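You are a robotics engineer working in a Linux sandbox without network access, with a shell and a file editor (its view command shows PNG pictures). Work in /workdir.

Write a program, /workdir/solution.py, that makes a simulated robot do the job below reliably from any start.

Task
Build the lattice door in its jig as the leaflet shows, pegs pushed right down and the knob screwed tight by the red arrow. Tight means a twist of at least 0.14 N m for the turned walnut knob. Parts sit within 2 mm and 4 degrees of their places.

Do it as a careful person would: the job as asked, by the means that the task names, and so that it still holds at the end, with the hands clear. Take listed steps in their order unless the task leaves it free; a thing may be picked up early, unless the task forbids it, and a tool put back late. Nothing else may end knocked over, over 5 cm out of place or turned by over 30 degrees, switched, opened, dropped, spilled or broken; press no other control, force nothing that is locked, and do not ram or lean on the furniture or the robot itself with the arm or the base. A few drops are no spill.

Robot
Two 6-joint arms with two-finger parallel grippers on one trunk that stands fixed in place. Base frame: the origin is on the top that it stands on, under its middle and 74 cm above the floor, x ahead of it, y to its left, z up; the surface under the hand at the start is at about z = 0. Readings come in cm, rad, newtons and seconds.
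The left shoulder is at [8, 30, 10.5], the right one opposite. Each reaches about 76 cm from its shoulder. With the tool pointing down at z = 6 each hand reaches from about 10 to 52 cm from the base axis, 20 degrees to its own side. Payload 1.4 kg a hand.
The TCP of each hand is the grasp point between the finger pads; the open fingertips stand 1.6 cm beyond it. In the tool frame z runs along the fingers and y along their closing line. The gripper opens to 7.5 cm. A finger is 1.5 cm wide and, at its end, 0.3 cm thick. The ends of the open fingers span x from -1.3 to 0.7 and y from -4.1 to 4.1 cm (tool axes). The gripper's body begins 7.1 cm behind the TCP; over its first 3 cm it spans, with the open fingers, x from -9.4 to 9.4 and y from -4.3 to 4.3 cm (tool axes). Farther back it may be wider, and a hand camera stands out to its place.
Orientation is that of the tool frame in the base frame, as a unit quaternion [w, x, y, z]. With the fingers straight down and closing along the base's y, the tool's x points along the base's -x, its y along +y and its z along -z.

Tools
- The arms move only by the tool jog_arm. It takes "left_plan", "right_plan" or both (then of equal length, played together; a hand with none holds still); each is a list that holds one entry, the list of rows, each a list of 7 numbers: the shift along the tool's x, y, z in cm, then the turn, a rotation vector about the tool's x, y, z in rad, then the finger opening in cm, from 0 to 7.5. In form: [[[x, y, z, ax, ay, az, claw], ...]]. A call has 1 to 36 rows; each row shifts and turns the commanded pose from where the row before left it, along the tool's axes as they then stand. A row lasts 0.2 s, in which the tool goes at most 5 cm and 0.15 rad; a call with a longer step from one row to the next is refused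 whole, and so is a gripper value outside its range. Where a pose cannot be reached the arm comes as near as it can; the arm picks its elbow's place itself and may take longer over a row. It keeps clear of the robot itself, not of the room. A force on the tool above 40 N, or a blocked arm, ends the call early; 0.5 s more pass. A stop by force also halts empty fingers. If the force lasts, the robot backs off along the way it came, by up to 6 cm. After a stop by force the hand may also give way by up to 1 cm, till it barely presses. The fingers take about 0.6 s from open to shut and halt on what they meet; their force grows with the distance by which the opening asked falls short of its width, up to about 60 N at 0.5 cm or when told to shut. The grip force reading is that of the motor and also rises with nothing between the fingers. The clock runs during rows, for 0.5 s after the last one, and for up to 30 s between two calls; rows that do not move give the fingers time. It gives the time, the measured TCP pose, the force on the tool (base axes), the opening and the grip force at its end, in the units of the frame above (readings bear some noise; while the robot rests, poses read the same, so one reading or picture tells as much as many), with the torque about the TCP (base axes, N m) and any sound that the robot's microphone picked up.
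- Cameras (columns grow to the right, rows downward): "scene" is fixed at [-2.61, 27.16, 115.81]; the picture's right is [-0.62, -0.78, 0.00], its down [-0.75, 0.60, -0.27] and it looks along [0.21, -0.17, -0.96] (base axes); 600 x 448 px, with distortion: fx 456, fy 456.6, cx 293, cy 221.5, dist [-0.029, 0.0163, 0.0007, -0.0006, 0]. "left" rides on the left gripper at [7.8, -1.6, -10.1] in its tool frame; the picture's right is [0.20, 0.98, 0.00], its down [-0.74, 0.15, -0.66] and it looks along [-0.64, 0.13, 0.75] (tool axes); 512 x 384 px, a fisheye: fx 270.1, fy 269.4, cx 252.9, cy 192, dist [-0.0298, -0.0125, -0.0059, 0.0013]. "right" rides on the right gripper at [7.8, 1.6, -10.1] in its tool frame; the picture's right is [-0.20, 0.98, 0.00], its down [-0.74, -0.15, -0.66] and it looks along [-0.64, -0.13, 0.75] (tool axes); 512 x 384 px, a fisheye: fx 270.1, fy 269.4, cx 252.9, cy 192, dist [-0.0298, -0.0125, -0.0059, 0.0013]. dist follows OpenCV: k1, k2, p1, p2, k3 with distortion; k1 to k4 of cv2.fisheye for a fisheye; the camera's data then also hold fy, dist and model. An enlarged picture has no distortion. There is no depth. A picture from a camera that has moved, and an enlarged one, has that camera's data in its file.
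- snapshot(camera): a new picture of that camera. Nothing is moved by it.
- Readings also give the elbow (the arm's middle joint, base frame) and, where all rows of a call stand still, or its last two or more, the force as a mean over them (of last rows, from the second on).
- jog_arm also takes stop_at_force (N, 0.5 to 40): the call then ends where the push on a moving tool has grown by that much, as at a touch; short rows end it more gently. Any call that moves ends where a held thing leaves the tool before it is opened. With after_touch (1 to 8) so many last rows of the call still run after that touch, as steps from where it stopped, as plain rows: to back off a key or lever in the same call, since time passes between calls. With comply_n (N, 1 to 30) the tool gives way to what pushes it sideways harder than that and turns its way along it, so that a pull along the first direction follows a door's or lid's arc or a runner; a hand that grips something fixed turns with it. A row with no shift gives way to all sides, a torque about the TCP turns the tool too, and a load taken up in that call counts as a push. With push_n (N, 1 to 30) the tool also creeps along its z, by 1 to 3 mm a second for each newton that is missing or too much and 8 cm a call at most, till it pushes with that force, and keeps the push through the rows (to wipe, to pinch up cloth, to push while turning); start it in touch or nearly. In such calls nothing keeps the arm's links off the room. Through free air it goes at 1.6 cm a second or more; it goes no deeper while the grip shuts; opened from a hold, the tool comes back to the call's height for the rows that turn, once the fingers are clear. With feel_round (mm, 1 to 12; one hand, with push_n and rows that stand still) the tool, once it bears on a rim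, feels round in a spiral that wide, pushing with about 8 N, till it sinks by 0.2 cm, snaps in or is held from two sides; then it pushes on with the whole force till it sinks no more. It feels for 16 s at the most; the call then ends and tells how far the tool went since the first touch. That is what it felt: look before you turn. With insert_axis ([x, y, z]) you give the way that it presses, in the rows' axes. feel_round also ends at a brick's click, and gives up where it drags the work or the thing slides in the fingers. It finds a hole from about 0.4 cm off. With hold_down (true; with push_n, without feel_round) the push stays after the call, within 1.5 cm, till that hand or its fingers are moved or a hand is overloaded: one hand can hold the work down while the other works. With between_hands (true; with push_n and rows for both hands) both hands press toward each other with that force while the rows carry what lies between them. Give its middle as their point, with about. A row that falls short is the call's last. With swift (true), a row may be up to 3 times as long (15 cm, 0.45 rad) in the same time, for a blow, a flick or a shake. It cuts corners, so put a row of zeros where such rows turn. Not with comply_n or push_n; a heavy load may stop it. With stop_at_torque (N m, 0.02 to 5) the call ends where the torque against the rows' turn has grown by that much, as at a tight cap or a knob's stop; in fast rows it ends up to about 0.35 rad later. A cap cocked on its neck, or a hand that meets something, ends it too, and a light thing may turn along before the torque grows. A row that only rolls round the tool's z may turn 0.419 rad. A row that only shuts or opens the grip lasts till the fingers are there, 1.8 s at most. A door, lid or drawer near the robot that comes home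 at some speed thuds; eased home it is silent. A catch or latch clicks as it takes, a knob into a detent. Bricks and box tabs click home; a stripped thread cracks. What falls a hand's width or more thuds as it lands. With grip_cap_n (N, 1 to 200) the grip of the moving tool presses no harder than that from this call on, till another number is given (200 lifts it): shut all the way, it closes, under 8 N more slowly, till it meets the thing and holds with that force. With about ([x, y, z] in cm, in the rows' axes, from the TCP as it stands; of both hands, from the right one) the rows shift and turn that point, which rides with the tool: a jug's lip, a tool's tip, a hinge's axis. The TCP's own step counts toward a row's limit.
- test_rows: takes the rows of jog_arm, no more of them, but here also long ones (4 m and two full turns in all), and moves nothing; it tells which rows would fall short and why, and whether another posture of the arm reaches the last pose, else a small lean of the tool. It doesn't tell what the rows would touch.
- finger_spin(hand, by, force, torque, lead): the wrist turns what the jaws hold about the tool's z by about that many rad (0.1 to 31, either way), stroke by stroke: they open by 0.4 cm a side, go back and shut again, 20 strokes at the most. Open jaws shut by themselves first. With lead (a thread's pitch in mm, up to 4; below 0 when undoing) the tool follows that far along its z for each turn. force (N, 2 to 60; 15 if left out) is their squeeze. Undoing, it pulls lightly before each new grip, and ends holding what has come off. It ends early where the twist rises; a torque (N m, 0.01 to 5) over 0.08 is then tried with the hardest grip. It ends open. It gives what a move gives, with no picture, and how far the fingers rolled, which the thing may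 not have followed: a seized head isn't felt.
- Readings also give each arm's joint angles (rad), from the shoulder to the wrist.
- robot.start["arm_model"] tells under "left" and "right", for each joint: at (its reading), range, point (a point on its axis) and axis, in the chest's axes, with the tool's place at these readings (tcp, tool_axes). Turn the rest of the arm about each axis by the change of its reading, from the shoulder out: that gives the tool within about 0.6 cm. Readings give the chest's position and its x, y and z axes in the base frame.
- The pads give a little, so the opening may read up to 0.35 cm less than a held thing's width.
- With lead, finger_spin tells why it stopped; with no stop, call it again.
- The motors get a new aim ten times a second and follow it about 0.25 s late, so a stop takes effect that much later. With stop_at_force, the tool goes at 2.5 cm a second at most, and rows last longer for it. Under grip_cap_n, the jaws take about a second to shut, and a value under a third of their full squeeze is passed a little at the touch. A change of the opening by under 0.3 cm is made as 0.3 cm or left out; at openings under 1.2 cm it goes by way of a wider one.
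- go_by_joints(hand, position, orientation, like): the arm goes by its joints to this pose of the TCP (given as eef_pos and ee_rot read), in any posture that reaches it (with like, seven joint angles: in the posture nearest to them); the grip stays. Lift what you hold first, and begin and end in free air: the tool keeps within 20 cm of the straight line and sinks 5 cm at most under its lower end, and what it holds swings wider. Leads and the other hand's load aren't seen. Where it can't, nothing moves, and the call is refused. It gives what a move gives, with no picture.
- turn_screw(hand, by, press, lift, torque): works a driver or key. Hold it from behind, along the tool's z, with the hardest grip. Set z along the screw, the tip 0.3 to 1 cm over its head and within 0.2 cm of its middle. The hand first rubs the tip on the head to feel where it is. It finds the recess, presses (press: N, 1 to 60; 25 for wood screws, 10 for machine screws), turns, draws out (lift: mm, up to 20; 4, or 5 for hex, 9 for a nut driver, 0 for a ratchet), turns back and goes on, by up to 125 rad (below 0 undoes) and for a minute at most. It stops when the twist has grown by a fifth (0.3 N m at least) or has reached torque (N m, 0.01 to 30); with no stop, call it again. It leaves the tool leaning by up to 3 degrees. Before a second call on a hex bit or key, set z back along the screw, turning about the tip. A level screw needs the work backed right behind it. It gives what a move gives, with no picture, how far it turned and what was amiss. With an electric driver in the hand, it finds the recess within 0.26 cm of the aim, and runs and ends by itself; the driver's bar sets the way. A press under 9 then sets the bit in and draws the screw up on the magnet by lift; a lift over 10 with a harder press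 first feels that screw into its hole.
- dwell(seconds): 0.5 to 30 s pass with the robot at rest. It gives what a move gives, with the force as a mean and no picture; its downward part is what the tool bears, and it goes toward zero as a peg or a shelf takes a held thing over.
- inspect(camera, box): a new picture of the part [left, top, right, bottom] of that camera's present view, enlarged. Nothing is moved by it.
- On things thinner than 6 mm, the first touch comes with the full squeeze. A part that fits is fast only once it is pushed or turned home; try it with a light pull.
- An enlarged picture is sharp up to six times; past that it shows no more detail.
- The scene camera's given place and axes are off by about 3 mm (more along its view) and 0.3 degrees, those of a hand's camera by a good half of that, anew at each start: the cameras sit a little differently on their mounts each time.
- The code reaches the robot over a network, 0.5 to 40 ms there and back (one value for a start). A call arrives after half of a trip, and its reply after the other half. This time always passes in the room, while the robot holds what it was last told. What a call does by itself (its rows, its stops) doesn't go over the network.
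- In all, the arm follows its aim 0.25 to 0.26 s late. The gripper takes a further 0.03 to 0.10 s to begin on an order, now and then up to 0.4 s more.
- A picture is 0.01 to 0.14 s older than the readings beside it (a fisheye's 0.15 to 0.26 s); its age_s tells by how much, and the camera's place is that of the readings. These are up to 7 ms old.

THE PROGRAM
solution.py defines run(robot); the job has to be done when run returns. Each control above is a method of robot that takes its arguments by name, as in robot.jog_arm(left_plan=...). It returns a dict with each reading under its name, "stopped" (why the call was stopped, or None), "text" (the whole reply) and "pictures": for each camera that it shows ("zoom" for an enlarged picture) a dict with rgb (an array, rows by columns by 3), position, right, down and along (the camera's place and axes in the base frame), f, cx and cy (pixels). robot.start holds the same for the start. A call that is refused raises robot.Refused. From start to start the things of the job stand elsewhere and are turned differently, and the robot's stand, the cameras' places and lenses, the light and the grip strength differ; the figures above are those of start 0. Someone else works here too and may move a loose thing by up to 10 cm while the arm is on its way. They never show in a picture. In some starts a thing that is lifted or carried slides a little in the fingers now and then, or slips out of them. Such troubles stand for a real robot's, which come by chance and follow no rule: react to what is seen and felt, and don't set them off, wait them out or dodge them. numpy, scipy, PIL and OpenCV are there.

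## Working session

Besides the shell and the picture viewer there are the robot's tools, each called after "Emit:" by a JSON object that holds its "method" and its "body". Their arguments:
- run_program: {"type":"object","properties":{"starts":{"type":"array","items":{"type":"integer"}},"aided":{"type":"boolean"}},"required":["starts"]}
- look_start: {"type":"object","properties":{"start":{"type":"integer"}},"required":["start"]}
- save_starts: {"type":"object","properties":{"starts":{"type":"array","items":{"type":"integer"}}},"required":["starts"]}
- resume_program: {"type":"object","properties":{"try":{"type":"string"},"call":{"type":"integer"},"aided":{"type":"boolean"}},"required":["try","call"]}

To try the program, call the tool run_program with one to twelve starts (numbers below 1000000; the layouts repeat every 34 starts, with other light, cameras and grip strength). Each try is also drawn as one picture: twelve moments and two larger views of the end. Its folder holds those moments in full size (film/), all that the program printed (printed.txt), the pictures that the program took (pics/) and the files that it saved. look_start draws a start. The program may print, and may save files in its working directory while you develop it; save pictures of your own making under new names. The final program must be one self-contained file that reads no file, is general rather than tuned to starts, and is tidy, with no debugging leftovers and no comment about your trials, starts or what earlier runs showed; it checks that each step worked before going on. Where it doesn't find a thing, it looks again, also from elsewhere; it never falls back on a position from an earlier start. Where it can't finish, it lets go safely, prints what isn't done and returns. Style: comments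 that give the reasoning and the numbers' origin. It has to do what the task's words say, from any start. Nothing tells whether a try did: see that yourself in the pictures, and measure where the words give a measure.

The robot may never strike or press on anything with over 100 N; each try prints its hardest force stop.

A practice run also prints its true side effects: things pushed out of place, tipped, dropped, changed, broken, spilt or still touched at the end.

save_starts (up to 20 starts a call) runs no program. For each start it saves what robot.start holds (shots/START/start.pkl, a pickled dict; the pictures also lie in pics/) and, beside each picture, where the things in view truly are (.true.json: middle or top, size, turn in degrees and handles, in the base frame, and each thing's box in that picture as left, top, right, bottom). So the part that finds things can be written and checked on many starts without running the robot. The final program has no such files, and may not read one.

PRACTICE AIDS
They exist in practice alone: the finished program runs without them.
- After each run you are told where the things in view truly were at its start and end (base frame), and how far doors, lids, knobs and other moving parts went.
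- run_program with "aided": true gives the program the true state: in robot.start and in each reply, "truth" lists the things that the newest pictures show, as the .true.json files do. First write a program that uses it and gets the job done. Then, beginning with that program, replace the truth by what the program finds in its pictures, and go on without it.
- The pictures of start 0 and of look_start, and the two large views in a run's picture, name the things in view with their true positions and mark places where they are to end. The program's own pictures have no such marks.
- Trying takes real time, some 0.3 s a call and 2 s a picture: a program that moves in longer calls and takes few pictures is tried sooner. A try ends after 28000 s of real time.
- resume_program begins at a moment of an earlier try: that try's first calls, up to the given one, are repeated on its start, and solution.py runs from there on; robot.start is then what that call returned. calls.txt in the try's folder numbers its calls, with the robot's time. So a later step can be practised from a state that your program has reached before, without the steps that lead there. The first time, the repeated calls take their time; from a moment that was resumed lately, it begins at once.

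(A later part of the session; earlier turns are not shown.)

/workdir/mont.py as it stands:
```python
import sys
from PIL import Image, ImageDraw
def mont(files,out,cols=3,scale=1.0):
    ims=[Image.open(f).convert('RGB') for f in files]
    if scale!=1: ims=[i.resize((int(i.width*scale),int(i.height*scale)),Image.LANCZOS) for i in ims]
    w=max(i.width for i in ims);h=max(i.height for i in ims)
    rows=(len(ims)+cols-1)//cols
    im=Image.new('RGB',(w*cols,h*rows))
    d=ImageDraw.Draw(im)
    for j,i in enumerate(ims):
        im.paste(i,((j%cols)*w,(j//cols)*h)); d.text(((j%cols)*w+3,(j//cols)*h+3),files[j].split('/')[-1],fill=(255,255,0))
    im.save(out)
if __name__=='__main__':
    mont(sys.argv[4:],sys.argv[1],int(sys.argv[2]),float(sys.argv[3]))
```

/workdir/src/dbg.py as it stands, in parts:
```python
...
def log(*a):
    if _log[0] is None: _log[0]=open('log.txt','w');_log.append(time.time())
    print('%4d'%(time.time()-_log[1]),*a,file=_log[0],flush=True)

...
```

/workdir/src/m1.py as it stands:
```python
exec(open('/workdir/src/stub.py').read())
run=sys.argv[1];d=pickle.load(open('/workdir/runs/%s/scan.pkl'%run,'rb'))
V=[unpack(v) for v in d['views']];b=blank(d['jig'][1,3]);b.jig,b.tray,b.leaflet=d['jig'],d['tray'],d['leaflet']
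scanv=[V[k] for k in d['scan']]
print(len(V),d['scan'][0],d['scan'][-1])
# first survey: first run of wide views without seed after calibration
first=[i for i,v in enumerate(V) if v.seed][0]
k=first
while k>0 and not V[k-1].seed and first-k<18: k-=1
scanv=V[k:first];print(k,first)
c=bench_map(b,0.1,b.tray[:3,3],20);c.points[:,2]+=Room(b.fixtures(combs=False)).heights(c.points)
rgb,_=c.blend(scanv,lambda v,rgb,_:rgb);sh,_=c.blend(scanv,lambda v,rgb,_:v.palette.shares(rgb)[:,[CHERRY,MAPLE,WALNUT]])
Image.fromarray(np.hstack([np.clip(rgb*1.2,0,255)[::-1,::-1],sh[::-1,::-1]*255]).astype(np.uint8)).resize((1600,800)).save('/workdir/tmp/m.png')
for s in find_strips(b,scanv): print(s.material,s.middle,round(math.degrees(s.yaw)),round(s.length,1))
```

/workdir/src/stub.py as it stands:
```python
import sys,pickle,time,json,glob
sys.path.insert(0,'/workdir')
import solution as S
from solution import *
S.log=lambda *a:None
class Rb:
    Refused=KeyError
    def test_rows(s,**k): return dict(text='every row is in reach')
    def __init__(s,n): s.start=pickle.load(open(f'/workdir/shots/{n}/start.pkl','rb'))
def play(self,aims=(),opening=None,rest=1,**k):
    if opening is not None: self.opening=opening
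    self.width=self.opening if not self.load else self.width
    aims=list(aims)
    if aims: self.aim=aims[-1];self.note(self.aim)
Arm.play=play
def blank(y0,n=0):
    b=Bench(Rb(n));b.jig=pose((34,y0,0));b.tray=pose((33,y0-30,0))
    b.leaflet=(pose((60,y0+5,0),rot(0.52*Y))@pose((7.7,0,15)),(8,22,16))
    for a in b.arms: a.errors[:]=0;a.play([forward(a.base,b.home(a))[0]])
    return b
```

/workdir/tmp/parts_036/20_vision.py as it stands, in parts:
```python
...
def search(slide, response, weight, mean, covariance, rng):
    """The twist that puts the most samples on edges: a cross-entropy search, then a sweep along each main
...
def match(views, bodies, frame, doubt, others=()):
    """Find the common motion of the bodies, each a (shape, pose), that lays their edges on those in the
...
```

View /workdir/tmp/m.png

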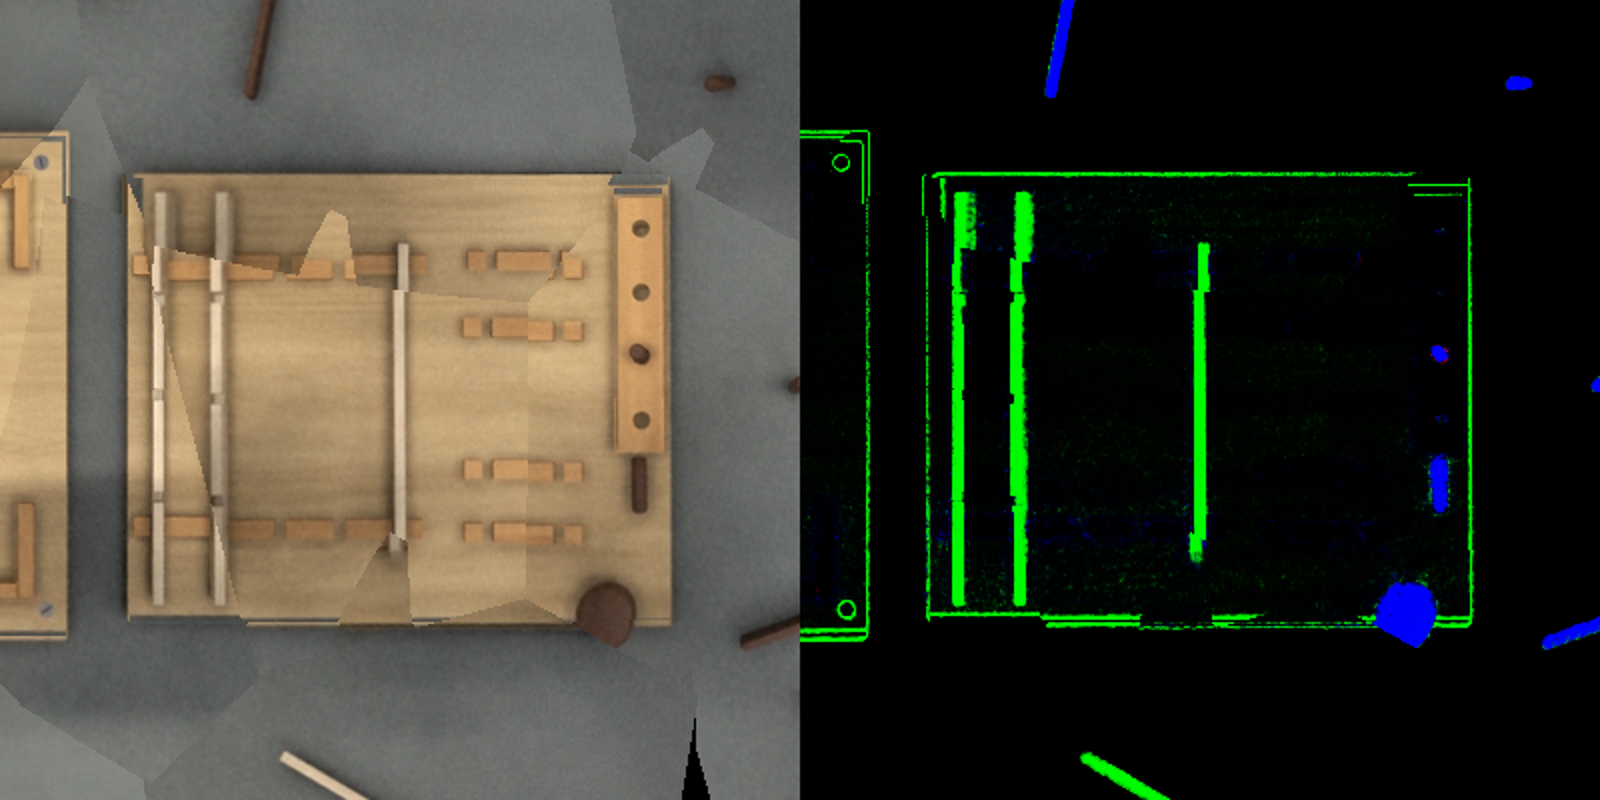

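```bash
cd /workdir; awk '$1>=700 && $1<=1060' runs/037_start22/log.txt | grep "^ *[0-9]* \[[0-9],\| id \|TROUBLE\|CARRY\|miss\|sight\|ends" | sed 's/  */ /g;s/\[ /[/g;s/ \]/]/g;s/np.float64//g' | cut -c1-260 | head -60; python3 src/m1.py 037_start22 | grep "^6"
```

```text
 703 CARRY peg right cost 5.3 -x [18.152 -19.414 0.4] [38.319 -26.322 0.4] spare 2.0 
 705 TROUBLE the peg is not where it was
 714 id [17.933 -14.109 0.6] [('peg', '-x', 402, (209, 208, 0.2, (0.3))), ('peg', '-x', 389, (199, 210, 0.3, (0.2)))]
 714 [0, 0, 0, 2, 3, 4, 2, 1] kno+z(8,-18,1.2) bra+z(12,-1,0.6) lon+z(32,-1,1.5) sho+z(32,-4,1.5) peg-x(39,-19,1.3) bra+z(37,-31,0.6) bra+z(27,-29,0.6) sho+z(50,-19,0.6) sho+z(60,-20,0.6) bra+z(55,-5,0.6) lon-y(40,5,0.3) peg-x(18,-14,0.4)
 721 CARRY peg right cost 2.7 -x [18.344 -13.888 0.4] [7.554 2.352 1.4] spare 2.0 
 723 sight 0.42 58 [-0.04 0.367 0.171 0.524 -0.005 0.001] arm [-0.018 -0.029 -0.234]
 723 ends [0.35 0.46] [59 70]
 724 sight 0.37 58 [-0.032 0.057 -0.127 0.066 0.149 -0.013] arm [0.067 -0.059 -0.061]
 724 ends [0.25 0.17] [70 83]
 726 grasp miss [-0.085 0.117 -0.009 -0.326 -0.089 0.06] sag [-0.314 -0.302 -0.267] 0.3
 740 CARRY peg left cost 0.0 +z [7.428 2.629 1.4] None spare 2.0 
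 743 TROUBLE the peg is not where it was
 751 id [7.649 2.002 0.6] [('peg', '+z', 245, (134, 127, 0.3, (0.2)))]
 751 [0, 0, 0, 2, 3, 4, 2, 1] kno+z(8,-18,1.2) bra+z(12,-1,0.6) lon+z(32,-1,1.5) sho+z(32,-4,1.5) peg-x(39,-19,1.3) bra+z(37,-31,0.6) bra+z(27,-29,0.6) sho+z(50,-19,0.6) sho+z(60,-20,0.6) bra+z(55,-5,0.6) lon-y(40,5,0.3) peg+z(8,2,1.4)
 758 CARRY peg left cost 1.8 +z [7.678 2.083 1.4] None spare 2.0 
 760 sight 0.51 58 [-0.167 -0.026 0.085 0.282 -0.056 5.623] arm [-0.006 0.011 -0.133]
 760 ends [0.56 0.26] [68 63]
 761 sight 0.50 58 [0.018 0.005 0.027 0.077 0.078 1.175] arm [0.002 -0.004 -0.026]
 761 ends [0.6 0.28] [73 67]
 762 grasp miss [-0.045 -0.037 0.038 0.407 0.173 0.146] sag [-0.183 0.036 0.136] 0.0
 851 id [39.546 -19.161 1.5] [('peg', '-x', 387, (234, 155, 0.1, (0.1))), ('peg', '-x', 370, (150, 222, 0.1, (0.1)))]
 859 id [38.811 12.375 1.995] []
 865 id [40.136 20.756 2.6] []
 865 [0, 0, 0, 2, 3, 4, 1, 1] kno+z(8,-18,1.2) bra+z(12,-1,0.6) lon+z(32,-1,1.5) sho+z(32,-4,1.5) bra+z(37,-31,0.6) bra+z(27,-29,0.6) sho+z(50,-19,0.6) sho+z(60,-20,0.6) bra+z(55,-5,0.6) lon-y(40,5,0.3) peg-x(40,-19,1.3)
 865 TROUBLE no peg was to be had
 910 id [40.106 -19.133 1.5] [('peg', '-x', 396, (225, 171, 0.0, (0.1))), ('peg', '-x', 395, (179, 217, 0.1, (0.1)))]
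 917 id [38.125 12.247 2.582] []
 922 id [40.1 15.15 2.726] []
 927 id [40.133 18.379 2.867] []
 927 [0, 0, 0, 2, 3, 4, 1, 1] kno+z(8,-18,1.2) bra+z(12,-1,0.6) lon+z(32,-1,1.5) sho+z(32,-4,1.5) bra+z(37,-31,0.6) bra+z(27,-29,0.6) sho+z(50,-19,0.6) sho+z(60,-20,0.6) bra+z(55,-5,0.6) lon-y(40,5,0.3) peg-x(40,-19,1.3)
 927 TROUBLE no peg was to be had
 929 CARRY peg right cost 7.9 -x [39.739 -19.048 1.3] [38.319 -26.322 0.4] spare 0.55 
 932 sight 0.57 63 [0.066 0.119 0.209 0.021 0.121 0.035] arm [0.012 -0.015 0.193]
 932 ends [0.6 0.18] [46 15]
 933 sight 0.58 59 [0.061 0.043 0.004 -0.158 0.239 0.011] arm [0.048 -0.053 0.121]
 933 ends [0.74 0.47] [59 31]
 934 miss [0.201 0.093 0.506] [-0.238 0.037 -0.421 -0.003 0.002 -0.]
 934 TROUBLE the fingers met something beside the peg
 943 id [39.429 -19.245 1.5] [('peg', '-x', 355, (166, 205, 0.3, (0.4))), ('peg', '-x', 324, (203, 145, 0.3, (0.3)))]
 943 [0, 0, 0, 2, 3, 4, 1, 1] kno+z(8,-18,1.2) bra+z(12,-1,0.6) lon+z(32,-1,1.5) sho+z(32,-4,1.5) bra+z(37,-31,0.6) bra+z(27,-29,0.6) sho+z(50,-19,0.6) sho+z(60,-20,0.6) bra+z(55,-5,0.6) lon-y(40,5,0.3) peg-x(39,-19,1.3)
 987 id [39.191 -18.933 1.5] [('peg', '-x', 355, (174, 191, 0.2, (0.3))), ('peg', '-x', 353, (183, 189, 0.3, (0.3)))]
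 992 id [25.815 14.771 1.887] []
 997 id [25.856 19.569 1.869] []
 997 [0, 0, 0, 2, 3, 4, 1, 1] kno+z(8,-18,1.2) bra+z(12,-1,0.6) lon+z(32,-1,1.5) sho+z(32,-4,1.5) bra+z(37,-31,0.6) bra+z(27,-29,0.6) sho+z(50,-19,0.6) sho+z(60,-20,0.6) bra+z(55,-5,0.6) lon-y(40,5,0.3) peg-x(39,-19,1.3)
 997 TROUBLE no peg was to be had
1038 id [39.569 -19.155 1.5] [('peg', '-x', 406, (235, 173, 0.1, (0.1))), ('peg', '-x', 396, (156, 243, 0.1, (0.1)))]
1045 id [38.311 12.382 1.995] []
1050 id [40.192 24.557 2.58] []
1050 [0, 0, 0, 2, 3, 4, 1, 1] kno+z(8,-18,1.2) bra+z(12,-1,0.6) lon+z(32,-1,1.5) sho+z(32,-4,1.5) bra+z(37,-31,0.6) bra+z(27,-29,0.6) sho+z(50,-19,0.6) sho+z(60,-20,0.6) bra+z(55,-5,0.6) lon-y(40,5,0.3) peg-x(40,-19,1.3)
1050 TROUBLE no peg was to be had
6 [  7.323 -18.67    0.6  ] 75 3.6
6 [  8.497 -18.995   0.6  ] 66 2.0
6 [  6.181 -18.504   0.6  ] 63 2.0
6 [ 9.816 49.228  0.6  ] 96 0.9
6 [12.204 -0.851  0.6  ] 176 5.6
6 [ 18.518 -19.619   0.6  ] 178 2.8
6 [ 27.154 -29.38    0.6  ] 147 5.9
6 [34.157 48.849  0.6  ] 88 2.8
6 [ 37.94  -30.788   0.6  ] 20 6.0
6 [ 35.946 -14.268   1.5  ] 110 1.1
6 [ 40.018 -19.249   1.5  ] 100 2.5
6 [41.88 44.23  0.6 ] 96 1.1
6 [ 41.741 -25.884   0.6  ] 56 1.3
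6 [55.072 -5.546  0.6  ] 24 6.0
```

View /workdir/tmp/m.png

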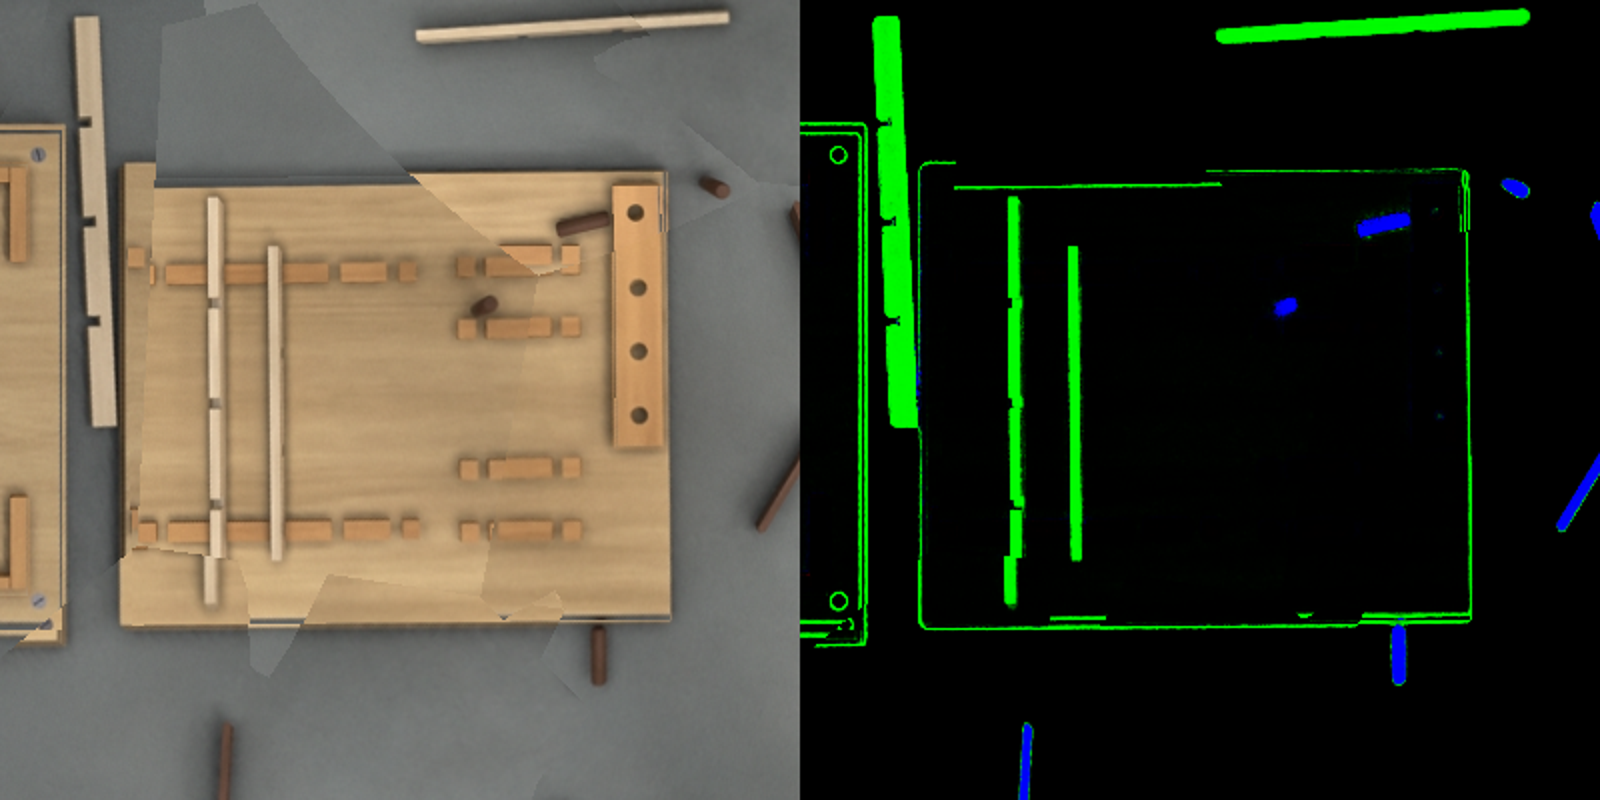

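```bash
cd /workdir; for s in 0 2 3 5 8 9 13 14 15 22 29 30; do echo "== $s"; grep -B4 "not where it was" runs/037_start$s/log.txt | grep "CARRY\|sight\|ends\|TROUBLE" | sed 's/  */ /g;s/\[ /[/g;s/ \]/]/g;s/np.float64//g' | cut -c1-150; done
```

```text
== 0
1694 CARRY knob left cost 0.0 +z [19.112 0.965 1.25] None spare 2.0 
1697 TROUBLE the knob is not where it was
== 2
1289 sight 0.51 294 [0.27 0.168 -0.1 0.805 -0.317 -0.623] arm [-0.015 -0.011 0.085]
1289 ends [0.54 0.32] [44 6]
1292 sight 0.42 448 [-0.046 -0.039 0.011 -0.721 -0.008 -0.059] arm [0.037 0.031 -0.013]
1292 ends [0.06 0.53] [56 26]
1292 TROUBLE the short bar is not where it was
== 3
== 5
 502 CARRY rail left cost 0.1 +z [19.665 64.177 0.8] None spare 2.0 
 508 TROUBLE the rail is not where it was
 937 CARRY short bar left cost 0.7 +z [30.8 -5.884 1.5] None spare 2.0 
 941 sight 0.48 449 [0.054 0.242 -0. -0.324 -0.211 -0.716] arm [-0.003 -0.012 -0.016]
 941 ends [0.01 0.44] [49 31]
 941 TROUBLE the short bar is not where it was
1303 CARRY brace left cost 0.9 +z [10.886 -11.069 0.6] None spare 2.0 
1306 sight 0.43 120 [-0.613 -0.009 0.139 0.217 0.168 -0.391] arm [-0.027 0.03 -0.104]
1306 ends [0. 0.77] [11 16]
1306 TROUBLE the brace is not where it was
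== 8
1564 sight 0.64 219 [-0.16 -0.44 -0.136 1.227 0.147 0.067] arm [-0.01 -0.023 0.131]
1564 ends [0.56 0.53] [3 38]
1567 sight 0.67 276 [-0.047 0.111 -0.215 6.981 0.088 0.218] arm [-0.021 0.07 0.038]
1567 ends [0.42 0.01] [7 36]
1567 TROUBLE the short bar is not where it was
== 9
1279 CARRY short bar right cost 0.3 +z [32.259 -47.093 1.5] None spare 2.0 
1282 sight 0.45 411 [0.49 0.119 -0.086 -0.051 0.16 -0.135] arm [0.029 0.006 0.071]
1282 ends [0.45 0.] [17 44]
1282 TROUBLE the short bar is not where it was
== 13
 355 CARRY studded stile left cost 0.1 +z [40.318 41.551 0.8] None spare 2.0 
 359 sight 0.40 648 [-1.39 2.41 -0.027 -0.041 0.036 -1.332] arm [0.168 -0.229 0.117]
 359 TROUBLE the studded stile is not where it was
== 14
== 15
 372 CARRY studded stile left cost 0.1 +z [28.075 42.916 0.8] None spare 2.0 
 376 sight 0.60 440 [0.087 -1.418 -0.015 -0.087 0.093 -0.169] arm [-0.002 0.111 0.127]
 376 TROUBLE the studded stile is not where it was
1836 CARRY long bar left cost 0.1 +z [18.729 0.127 0.6] None spare 2.0 
1840 sight 0.69 577 [0.785 -0.433 -0.012 0.279 0.054 -0.186] arm [-0.024 -0.043 0.018]
1840 ends [0.54 0.01] [22 47]
1840 TROUBLE the long bar is not where it was
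2068 CARRY short bar left cost 1.3 +z [18.599 -0.057 0.6] None spare 2.0 
2073 sight 0.76 411 [-0.059 -0.402 0.069 0.096 0.146 -0.45] arm [-0.023 0.004 -0.088]
2073 ends [0.51 0.01] [17 45]
2073 TROUBLE the short bar is not where it was
2284 CARRY short bar left cost 0.9 +z [15.646 -0.132 0.6] None spare 2.0 
2287 sight 0.76 408 [-0.357 -0.415 0.067 0.138 0.082 -0.74] arm [-0.024 0.02 -0.085]
2287 ends [0.57 0.01] [17 44]
2287 TROUBLE the short bar is not where it was
2375 CARRY short bar left cost 1.9 +z [38.315 5.959 1.13] None spare 2.0 
2378 sight 0.51 436 [-0.049 -0.401 1.02 11.923 2.341 -8.254] arm [-0.006 -0.007 -0.424]
2378 TROUBLE the short bar is not where it was
== 22
 703 CARRY peg right cost 5.3 -x [18.152 -19.414 0.4] [38.319 -26.322 0.4] spare 2.0 
 705 TROUBLE the peg is not where it was
 740 CARRY peg left cost 0.0 +z [7.428 2.629 1.4] None spare 2.0 
 743 TROUBLE the peg is not where it was
== 29
1053 TROUBLE the left arm was stopped: stopped in row 4 (left hand): the held thing left the tool; the commanded pose is now the measured one
1061 CARRY long bar right cost 2.1 +y [16.992 -18.578 1.15] [7.207 -2.239 0.6] RELAY spare 2.0 
1068 TROUBLE the long bar is not where it was
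== 30
 857 CARRY peg left cost 0.0 +z [9.647 -1.312 1.4] None spare 2.0 
 861 TROUBLE the peg is not where it was
```

```bash
cd /workdir; python3 - <<'EOF'
import re,glob,collections,numpy as np
D=collections.defaultdict(list);R=collections.defaultdict(list)
for f in sorted(glob.glob('runs/037_*/log.txt')):
    k=None
    for l in open(f):
        m=re.search(r'CARRY (.*?) (left|right)',l)
        if m:k=m.group(1)
        m=re.search(r'ends \[(.*?)\] \[(.*?)\]',l)
        if m:
            for a,n in zip(map(float,m.group(1).split()),map(int,m.group(2).split())):
                if n>8:D[k].append((a,n))
        m=re.search(r'refit (.*?) (\d\.\d\d) (\d+)',l)
        if m:R[m.group(1)].append((float(m.group(2)),int(m.group(3)),f[5:16]))
for k,v in D.items(): print(k,len(v),sorted(v)[:14])
for k,v in R.items(): print(k,len(v),sorted(v)[:8])
EOF
```

```text
studded stile 26 [(0.6, 36), (0.61, 39), (0.61, 39), (0.63, 39), (0.64, 36), (0.66, 35), (0.66, 38), (0.68, 40), (0.69, 35), (0.69, 36), (0.69, 39), (0.69, 39), (0.7, 29), (0.72, 39)]
plain stile 31 [(0.62, 30), (0.62, 36), (0.62, 39), (0.62, 40), (0.64, 39), (0.65, 35), (0.65, 38), (0.65, 39), (0.66, 39), (0.67, 35), (0.67, 36), (0.68, 35), (0.68, 39), (0.69, 39)]
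rail 116 [(0.32, 222), (0.36, 50), (0.38, 133), (0.4, 62), (0.41, 112), (0.42, 64), (0.46, 198), (0.52, 43), (0.52, 194), (0.53, 44), (0.55, 39), (0.56, 38), (0.56, 43), (0.59, 204)]
peg 348 [(0.0, 15), (0.0, 15), (0.0, 16), (0.01, 58), (0.01, 66), (0.01, 68), (0.02, 61), (0.03, 13), (0.03, 67), (0.04, 14), (0.04, 61), (0.05, 61), (0.07, 81), (0.08, 62)]
long bar 89 [(0.01, 47), (0.21, 25), (0.27, 13), (0.27, 65), (0.35, 77), (0.38, 48), (0.4, 54), (0.42, 19), (0.42, 62), (0.43, 51), (0.45, 80), (0.46, 77), (0.48, 61), (0.48, 64)]
short bar 175 [(0.0, 44), (0.01, 36), (0.01, 44), (0.01, 45), (0.01, 46), (0.01, 49), (0.04, 51), (0.06, 56), (0.11, 48), (0.11, 57), (0.12, 62), (0.13, 62), (0.13, 76), (0.13, 96)]
brace 220 [(0.0, 11), (0.11, 17), (0.13, 11), (0.15, 12), (0.17, 16), (0.17, 16), (0.22, 17), (0.23, 19), (0.26, 18), (0.27, 17), (0.3, 18), (0.34, 17), (0.35, 12), (0.35, 18)]
knob 64 [(0.2, 138), (0.23, 115), (0.24, 117), (0.24, 127), (0.29, 177), (0.31, 126), (0.31, 156), (0.35, 124), (0.35, 146), (0.35, 166), (0.35, 177), (0.38, 121), (0.38, 156), (0.38, 177)]
studded stile 65 [(0.39, 335, '037_start2/'), (0.4, 520, '037_start29'), (0.42, 284, '037_start0/'), (0.44, 375, '037_start3/'), (0.44, 428, '037_start14'), (0.46, 258, '037_start9/'), (0.46, 306, '037_start5/'), (0.46, 319, '037_start13')]
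plain stile 45 [(0.54, 398, '037_start8/'), (0.58, 300, '037_start2/'), (0.59, 417, '037_start29'), (0.59, 457, '037_start2/'), (0.6, 375, '037_start2/'), (0.6, 422, '037_start29'), (0.6, 431, '037_start9/'), (0.6, 459, '037_start22')]
rail 154 [(0.08, 407, '037_start14'), (0.08, 408, '037_start14'), (0.08, 542, '037_start14'), (0.1, 561, '037_start14'), (0.1, 570, '037_start14'), (0.1, 626, '037_start14'), (0.35, 536, '037_start29'), (0.4, 302, '037_start30')]
peg 131 [(0.0, 0, '037_start0/'), (0.0, 0, '037_start0/'), (0.0, 0, '037_start13'), (0.0, 0, '037_start13'), (0.0, 0, '037_start13'), (0.0, 0, '037_start13'), (0.0, 0, '037_start13'), (0.0, 0, '037_start13')]
long bar 84 [(0.5, 690, '037_start2/'), (0.53, 344, '037_start2/'), (0.53, 611, '037_start2/'), (0.55, 623, '037_start8/'), (0.56, 372, '037_start5/'), (0.56, 381, '037_start2/'), (0.56, 393, '037_start5/'), (0.57, 628, '037_start9/')]
short bar 86 [(0.59, 317, '037_start8/'), (0.61, 247, '037_start2/'), (0.61, 248, '037_start8/'), (0.61, 438, '037_start2/'), (0.62, 244, '037_start8/'), (0.62, 244, '037_start8/'), (0.62, 398, '037_start29'), (0.63, 185, '037_start13')]
brace 80 [(0.47, 185, '037_start29'), (0.49, 180, '037_start29'), (0.53, 254, '037_start29'), (0.55, 39, '037_start29'), (0.55, 191, '037_start13'), (0.56, 122, '037_start2/'), (0.56, 124, '037_start2/'), (0.57, 35, '037_start5/')]
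knob 8 [(0.61, 120, '037_start2/'), (0.65, 90, '037_start9/'), (0.66, 101, '037_start3/'), (0.67, 103, '037_start8/'), (0.67, 110, '037_start5/'), (0.68, 117, '037_start13'), (0.73, 123, '037_start29'), (0.75, 105, '037_start0/')]
```

```bash
cd /workdir; python3 - <<'EOF'
import re,glob,os
# map dumps to log lines: n-th sight dump == n-th 'sight' log or failure
for s,ts in ((15,(1840,2073,2287,2378)),(9,(1282,)),(8,(1567,)),(5,(941,1306)),(2,(1292,))):
    R='runs/037_start%d'%s;fs=sorted(glob.glob(R+'/d*_sight.jpg'))
    t0=os.path.getmtime(R+'/log.txt')
    n=0;prev=''
    for l in open(R+'/log.txt'):
        if re.match(r' *\d+ +sight',l):
            if int(l.split()[0]) in ts: print(fs[n],end=' ')
            n+=1
        elif 'not where it was' in l and 'sight' not in prev and 'ends' not in prev: n+=1
        prev=l
EOF
```

```text
runs/037_start15/d0496_sight.jpg runs/037_start15/d0530_sight.jpg runs/037_start15/d0538_sight.jpg runs/037_start15/d0555_sight.jpg runs/037_start9/d0207_sight.jpg runs/037_start8/d0372_sight.jpg runs/037_start5/d0172_sight.jpg runs/037_start5/d0231_sight.jpg runs/037_start2/d0225_sight.jpg 
```

```bash
cd /workdir; python3 mont.py tmp/m.png 3 1 runs/037_start15/d0496_sight.jpg runs/037_start15/d0530_sight.jpg runs/037_start15/d0555_sight.jpg runs/037_start9/d0207_sight.jpg runs/037_start8/d0372_sight.jpg runs/037_start5/d0172_sight.jpg
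```

```text
(no output)
```

View /workdir/tmp/m.png

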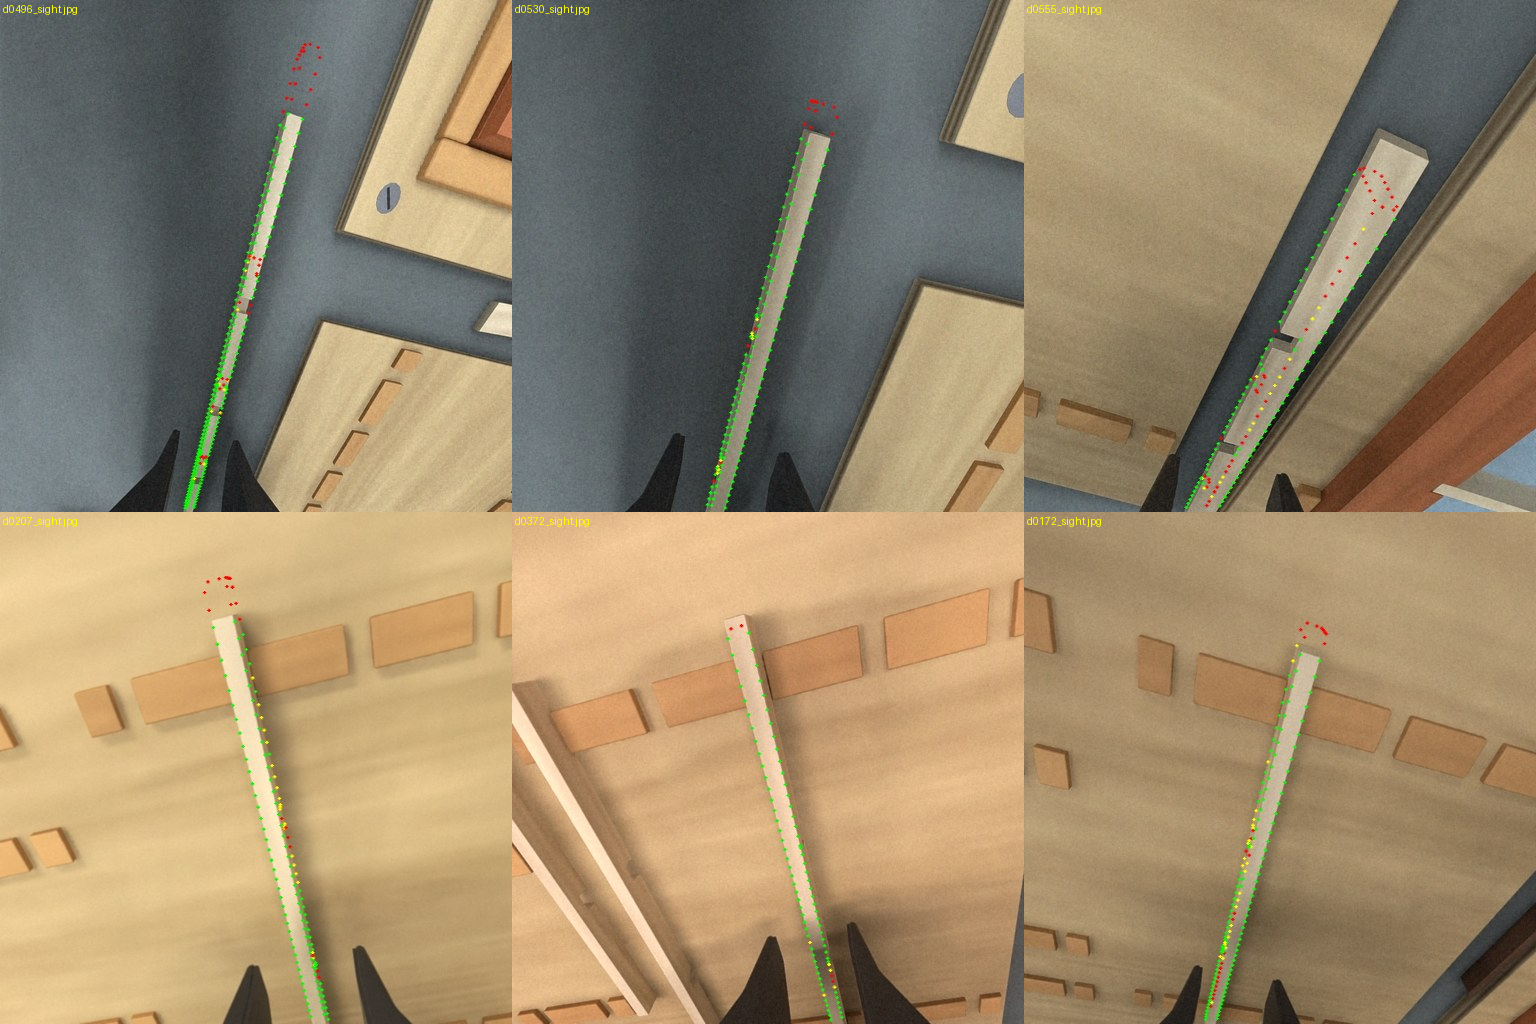

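```bash
cd /workdir; F='s/  */ /g;s/\[ /[/g;s/ \]/]/g;s/np.float64//g'; awk '$1>=1040 && $1<=1420' runs/037_start29/log.txt | grep "^ *[0-9]* \[[0-9],\| id \|TROUBLE\|CARRY\|miss\|sight\|ends" | sed "$F" | cut -c1-230 | head -40; echo; awk '$1>=1200 && $1<=1400' runs/037_start8/log.txt | grep "^ *[0-9]* \[[0-9],\| id \|TROUBLE\|CARRY\|set down" | sed "$F" | cut -c1-200 | head -20; echo;  awk '$1>=1600 && $1<=1660' runs/037_start5/log.txt | grep "OBJ\|RRT\|TROUBLE\|CARRY\|set down" | sed "$F" | cut -c1-200 | head; echo; grep -B8 "fingers met" runs/037_start29/log.txt runs/037_start5/log.txt -h | grep "CARRY\|miss" | sed "$F"
```

```text
1041 grasp miss [-0.002 -0.136 -0.043 0.15 0.09 -0.228] sag [-0.263 0.292 -0.268] 0.0
1053 TROUBLE the left arm was stopped: stopped in row 4 (left hand): the held thing left the tool; the commanded pose is now the measured one
1058 [0, 0, 0, 1, 3, 4, 0, 1] kno+z(23,-36,1.2) bra+z(28,-17,1.5) sho+z(28,-9,1.5) bra+z(42,-5,0.6) bra+y(41,-15,0.7) sho+z(42,-36,0.6) sho+z(55,-19,0.6) lon+y(17,-19,1.1) bra+z(23,1,0.6)
1061 CARRY long bar right cost 2.1 +y [16.992 -18.578 1.15] [7.207 -2.239 0.6] RELAY spare 2.0 
1068 TROUBLE the long bar is not where it was
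1075 id [29.894 -2.641 1.5] []
1075 [0, 0, 0, 0, 3, 4, 0, 1] kno+z(23,-36,1.2) bra+z(28,-17,1.5) sho+z(28,-9,1.5) bra+z(42,-5,0.6) bra+y(41,-15,0.7) sho+z(42,-36,0.6) sho+z(55,-19,0.6) bra+z(23,1,0.6)
1125 id [17.252 14.899 0.62] []
1131 id [32.071 16.848 2.257] [('long ', '-y', 1958, (1047, 945, 0.2, (0.2))), ('long ', '-y', 1882, (858, 1051, 0.1, (0.2))), ('long ', '-y', 1872, (1050, 845, 0.1, (0.2))), ('long ', '-y', 1849, (851, 1049, 0.2, (0.2))), ('long 
1131 [0, 0, 0, 2, 3, 4, 0, 1] kno+z(23,-36,1.2) bra+z(28,-17,1.5) sho+z(28,-9,1.5) bra+z(42,-5,0.6) bra+y(41,-15,0.7) sho+z(42,-36,0.6) sho+z(55,-19,0.6) bra+z(23,1,0.6) lon-y(32,17,3.1) lon+y(32,17,1.8)
1131 TROUBLE no long bar was to be had
1177 id [17.44 15.991 1.354] []
1182 id [32.391 16.531 2.249] [('long ', '-y', 1935, (993, 973, 0.2, (0.2))), ('long ', '-y', 1773, (987, 809, 0.1, (0.1))), ('long ', '-y', 1763, (982, 809, 0.2, (0.2))), ('long ', '-y', 1282, (914, 982, 0.7, (0.6))), ('long ', '
1182 [0, 0, 0, 2, 3, 4, 0, 1] kno+z(23,-36,1.2) bra+z(28,-17,1.5) sho+z(28,-9,1.5) bra+z(42,-5,0.6) bra+y(41,-15,0.7) sho+z(42,-36,0.6) sho+z(55,-19,0.6) bra+z(23,1,0.6) lon-y(32,17,3.1) lon-y(32,17,1.8)
1182 TROUBLE no long bar was to be had
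1237 id [17.08 -13.915 1.058] [('long ', '+y', 331, (363, -1, 0.3, (0.8))), ('short', '-y', 316, (352, -1, 0.3, (0.8))), ('long ', '+y', 307, (335, -1, 0.3, (0.8)))]
1245 id [32.14 16.747 2.255] [('long ', '-y', 1844, (917, 963, 0.2, (0.2))), ('long ', '-y', 1772, (965, 844, 0.2, (0.1))), ('long ', '-y', 1758, (970, 837, 0.2, (0.2))), ('long ', '+y', 1645, (849, 835, 0.2, (0.2))), ('long ', '+
1245 [0, 0, 0, 3, 3, 4, 0, 1] kno+z(23,-36,1.2) bra+z(28,-17,1.5) sho+z(28,-9,1.5) bra+z(42,-5,0.6) bra+y(41,-15,0.7) sho+z(42,-36,0.6) sho+z(55,-19,0.6) bra+z(23,1,0.6) lon+y(17,-11,1.1) lon-y(32,17,3.1) lon-y(32,17,1.8)
1245 TROUBLE no long bar was to be had
1315 id [32.139 16.747 2.27] [('long ', '-y', 1556, (816, 962, 0.2, (1.0))), ('long ', '-y', 1556, (817, 955, 0.2, (1.0))), ('long ', '-y', 1542, (961, 817, 0.2, (1.0))), ('long ', '+y', 1382, (837, 718, 0.2, (0.9))), ('long ', '-
1316 [0, 0, 0, 1, 3, 4, 0, 1] kno+z(23,-36,1.2) bra+z(28,-17,1.5) sho+z(28,-9,1.5) bra+z(42,-5,0.6) bra+y(41,-15,0.7) sho+z(42,-36,0.6) sho+z(55,-19,0.6) bra+z(23,1,0.6) lon+y(32,16,2.4)
1316 TROUBLE no long bar was to be had
1319 CARRY long bar left cost 2.1 +y [32.182 16.465 2.445] [13.314 0.536 0.6] RELAY spare 2.0 
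1323 sight 0.83 421 [0.006 0.344 0.216 1.092 0.067 -3.269] arm [0.011 -0.002 -0.131]
1323 ends [0.98 0.85] [10 39]
1326 sight 0.79 410 [0.045 0.013 0.025 -0.135 -0.168 -0.031] arm [0.022 0.037 -0.073]
1326 ends [0. 0.81] [0 21]
1327 grasp miss [-0.033 -0.057 0.024 -0.221 0.089 -0.064] sag [0.049 -0.083 -0.175] 0.0
1339 sight 0.67 452 [-0.308 -0.007 -0.125 3.179 0.162 0.009] arm [0.017 -0.004 0.038]
1339 ends [0.61 0.27] [47 13]
1343 sight 0.73 320 [0.025 0.024 0.006 -1.038 0.053 -0.036] arm [-0.022 -0.009 -0.008]
1343 ends [0.62 0.57] [49 5]
1345 grasp miss [-0.036 -0.004 -0.035 0.047 -0.071 0.156] sag [0.047 0.165 0.094] 0.0

1210 TROUBLE the peg does not go in
1222 set down [0.056 0.02 -0.133 0.109 -0.107 0.096]
1229 id [27.953 22.61 3.4] []
1229 [0, 0, 0, 2, 3, 4, 1, 1] kno+z(15,-35,1.2) bra+y(39,-37,0.2) peg-x(39,-34,0.4) sho+z(30,-22,1.5) sho+z(34,-19,1.5) sho+z(34,-14,1.5) lon+z(34,-11,1.5) lon+z(27,-4,0.6) bra+z(16,-11,0.6) bra+z(54,
1231 CARRY peg right cost 5.4 -x [39.361 -34.364 0.4] [18.682 -0.44 0.4] spare 2.0 
1247 set down [-0.392 0.012 0.038 0.207 -0.267 -0.172]
1266 CARRY peg left cost 3.4 -x [18.656 -0.409 0.4] [34.589 43.332 1.4] spare 2.0 
1282 set down [0.253 0.529 1.524 3.56 0.006 -0.833]
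1283 CARRY peg left cost 0.9 +z [34.842 43.861 1.4] None spare 2.0 
1370 id [38.777 2.952 1.995] []
1377 id [36.611 41.452 0.6] [('peg', '-x', 435, (260, 178, 0.1, (0.1))), ('peg', '-x', 425, (176, 256, 0.2, (0.1)))]
1377 [0, 0, 0, 2, 3, 4, 1, 1] kno+z(15,-35,1.2) bra+y(39,-37,0.2) sho+z(30,-22,1.5) sho+z(34,-19,1.5) sho+z(34,-14,1.5) lon+z(34,-11,1.5) lon+z(27,-4,0.6) bra+z(16,-11,0.6) bra+z(54,-27,0.6) bra+z(56,
1377 TROUBLE no peg was to be had
1378 CARRY peg left cost 2.7 -x [36.416 41.397 0.4] [34.589 43.332 1.4] spare 2.0 
1391 set down [0.064 -0.15 0.038 0.109 0.022 -0.02]
1392 CARRY peg left cost 0.4 +z [34.653 43.182 1.4] None spare 2.0 

1637 CARRY knob right cost 1.5 +z [6.8 -16.521 1.25] [16.08 3.682 1.25] spare 2.0 
1639 OBJECTION 2 right hand would fall short: row 36 (row 36: the arm would meet the robot's body; short by 0.5 cm and 0.0 rad; no clear posture reaches the last pose 
1639 TROUBLE there is no free way for the right arm
1641 CARRY knob left cost 2.2 +z [6.8 -16.521 1.25] [12.935 0.834 1.25] spare 2.0 
1650 set down [-0.086 -0.06 0.339 -0.673 0.378 0.092]
1654 CARRY knob left cost 0.5 +z [12.85 0.774 1.25] None spare 2.0 

2011 CARRY brace right cost 3.8 +y [40.819 -15.198 0.675] [10.205 -2.35 0.6] RELAY spare 1.0 
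2017 miss [-0.038 0.127 0.798] [0.129 -0.217 -0.743 -0.015 0.01 -0.006]
1199 CARRY short bar right cost 4.7 +z [19.56 -13.736 0.526] [16.08 3.682 0.6] spare 0.55 resort cant
1210 miss [-1.23 -0.343 1.899] [0.159 -0.017 -0.269 -0.006 -0.007 -0.006]
```

```bash
cd /workdir; python3 - <<'EOF'
import re,glob
for f in sorted(glob.glob('runs/037_*/log.txt')):
    k=None;out=[];cur=None
    for l in open(f):
        m=re.search(r'CARRY (.*?) (left|right)',l)
        if m:
            if cur and cur['seen']: out.append(cur)
            cur=dict(k=m.group(1),arm=m.group(2)[0],seen=[],att=0,hz=0,miss=0,rev=[])
        if not cur: continue
        if 'attempt' in l: cur['att']+=1
        m=re.search(r'seen +\[(.*?)\] far \[(.*?)\]',l)
        if m: cur['seen'].append(max(float(m.group(1).split()[2]),float(m.group(2).split()[1])))
        m=re.search(r'  hold \S+ \d+ \[(.*?)\]',l)
        if m and not cur['seen']: cur['hz']+=float(m.group(1).split()[2])
        m=re.search(r'grasp miss \[(.*?)\]',l)
        if m: cur['miss']=float(m.group(1).split()[2])
        m=re.search(r'review \S+ \d+ \d (.*)',l)
        if m: cur['rev'].append(max(x[2] for x in eval(m.group(1))))
    if cur and cur['seen']: out.append(cur)
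    print(f[5:16],'PEG',' | '.join('%s deep%+.2f a%d n%d %.1f>%.1f r%s'%(c['arm'],c['miss']-c['hz'],c['att'],len(c['seen']),c['seen'][0],c['seen'][-1],c['rev']) for c in out if c['k']=='peg'))
    print('      others',' '.join('%s%d/%d'%(c['k'][:2],c['att'],len(c['seen'])) for c in out if c['k']!='peg' and (c['att']>1 or len(c['seen'])>2)), 'rev>1.0:',[(c['k'][:2],c['rev']) for c in out if c['k']!='peg' and (len(c['rev'])>1 or c['rev'] and c['rev'][0]>1.0)])
EOF
```

```text
037_start0/ PEG r deep-0.02 a1 n1 0.5>0.5 r[-1.6] | l deep+0.01 a1 n1 1.4>1.4 r[0.1] | l deep-0.05 a1 n1 0.8>0.8 r[-2.0] | l deep+0.18 a1 n2 1.6>0.8 r[0.1]
      others  rev>1.0: []
037_start13 PEG r deep-0.04 a1 n1 0.1>0.1 r[1.0] | l deep+0.23 a4 n23 2.7>1.5 r[-1.1] | l deep+0.18 a1 n1 1.0>1.0 r[-0.1] | l deep+0.18 a6 n48 2.6>2.3 r[] | l deep+0.06 a1 n1 0.5>0.5 r[-0.1]
      others sh2/1 rev>1.0: [('sh', [1.1])]
037_start14 PEG r deep-0.09 a1 n1 0.4>0.4 r[0.6] | l deep+0.34 a6 n36 3.8>4.2 r[] | l deep+0.27 a1 n2 2.3>0.4 r[0.2, 0.1, 1.0] | l deep-0.05 a1 n2 4.1>-0.2 r[0.3, 0.1] | l deep+0.09 a1 n1 1.0>1.0 r[-0.1]
      others  rev>1.0: []
037_start15 PEG r deep+0.08 a1 n2 1.7>0.8 r[-1.2] | l deep+0.23 a3 n15 1.9>1.3 r[0.2] | l deep+0.34 a6 n48 3.0>3.2 r[] | l deep+0.26 a4 n26 2.4>1.5 r[-0.4] | l deep+0.13 a1 n8 2.3>1.5 r[-0.3]
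      others lo2/2 rev>1.0: []
037_start2/ PEG r deep+0.11 a1 n1 0.4>0.4 r[-0.7] | l deep-0.01 a1 n1 0.9>0.9 r[0.6] | l deep+0.25 a1 n4 2.1>0.9 r[-0.3] | l deep+0.06 a1 n2 1.6>0.5 r[-0.0]
      others lo2/1 rev>1.0: [('lo', [1.2])]
037_start22 PEG r deep-0.04 a1 n2 1.7>0.9 r[0.4] | l deep+0.02 a1 n1 -0.0>-0.0 r[-0.0] | l deep+0.03 a1 n2 3.5>-0.6 r[0.4]
      others  rev>1.0: []
037_start29 PEG r deep-0.11 a1 n2 1.5>1.3 r[-0.9] | l deep+0.12 a1 n2 2.6>0.7 r[-0.0] | r deep-0.21 a1 n1 1.2>1.2 r[0.6] | l deep+0.19 a2 n10 2.4>1.1 r[0.0]
      others sh1/3 kn0/3 rev>1.0: [('br', [1.6, 0.3])]
037_start3/ PEG r deep-0.01 a1 n8 2.8>2.3 r[1.4] | l deep+0.14 a1 n1 0.6>0.6 r[-0.3] | r deep+0.03 a1 n1 0.1>0.1 r[-0.4] | l deep+0.33 a1 n1 1.3>1.3 r[0.6]
      others  rev>1.0: [('lo', [1.1]), ('lo', [-3.6, 0.5])]
037_start30 PEG r deep-0.01 a1 n3 3.5>1.4 r[-3.3] | l deep+0.05 a1 n1 1.2>1.2 r[0.1] | l deep+0.15 a1 n3 1.8>1.2 r[-1.5, 0.8] | l deep+0.07 a1 n1 1.1>1.1 r[0.1]
      others  rev>1.0: []
037_start5/ PEG r deep-0.03 a1 n1 1.0>1.0 r[1.3] | l deep+0.28 a1 n2 2.1>0.5 r[0.2] | l deep+0.12 a1 n1 1.2>1.2 r[0.7] | l deep+0.10 a1 n2 3.1>0.3 r[-0.2]
      others  rev>1.0: []
037_start8/ PEG r deep+0.05 a1 n8 3.0>1.7 r[3.7, -0.0] | l deep+0.12 a1 n1 0.9>0.9 r[-0.1] | l deep+0.35 a6 n47 2.9>3.1 r[] | l deep+0.06 a1 n1 0.4>0.4 r[0.3] | l deep-0.07 a1 n1 0.1>0.1 r[-0.3]
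      others  rev>1.0: []
037_start9/ PEG r deep+0.04 a1 n2 3.8>0.4 r[-0.7] | r deep-0.01 a1 n1 0.4>0.4 r[0.0] | r deep+0.03 a2 n1 -0.2>-0.2 r[-0.3] | r deep+0.10 a1 n1 0.0>0.0 r[0.6]
      others  rev>1.0: [('sh', [1.5, 0.2]), ('br', [1.4])]
```

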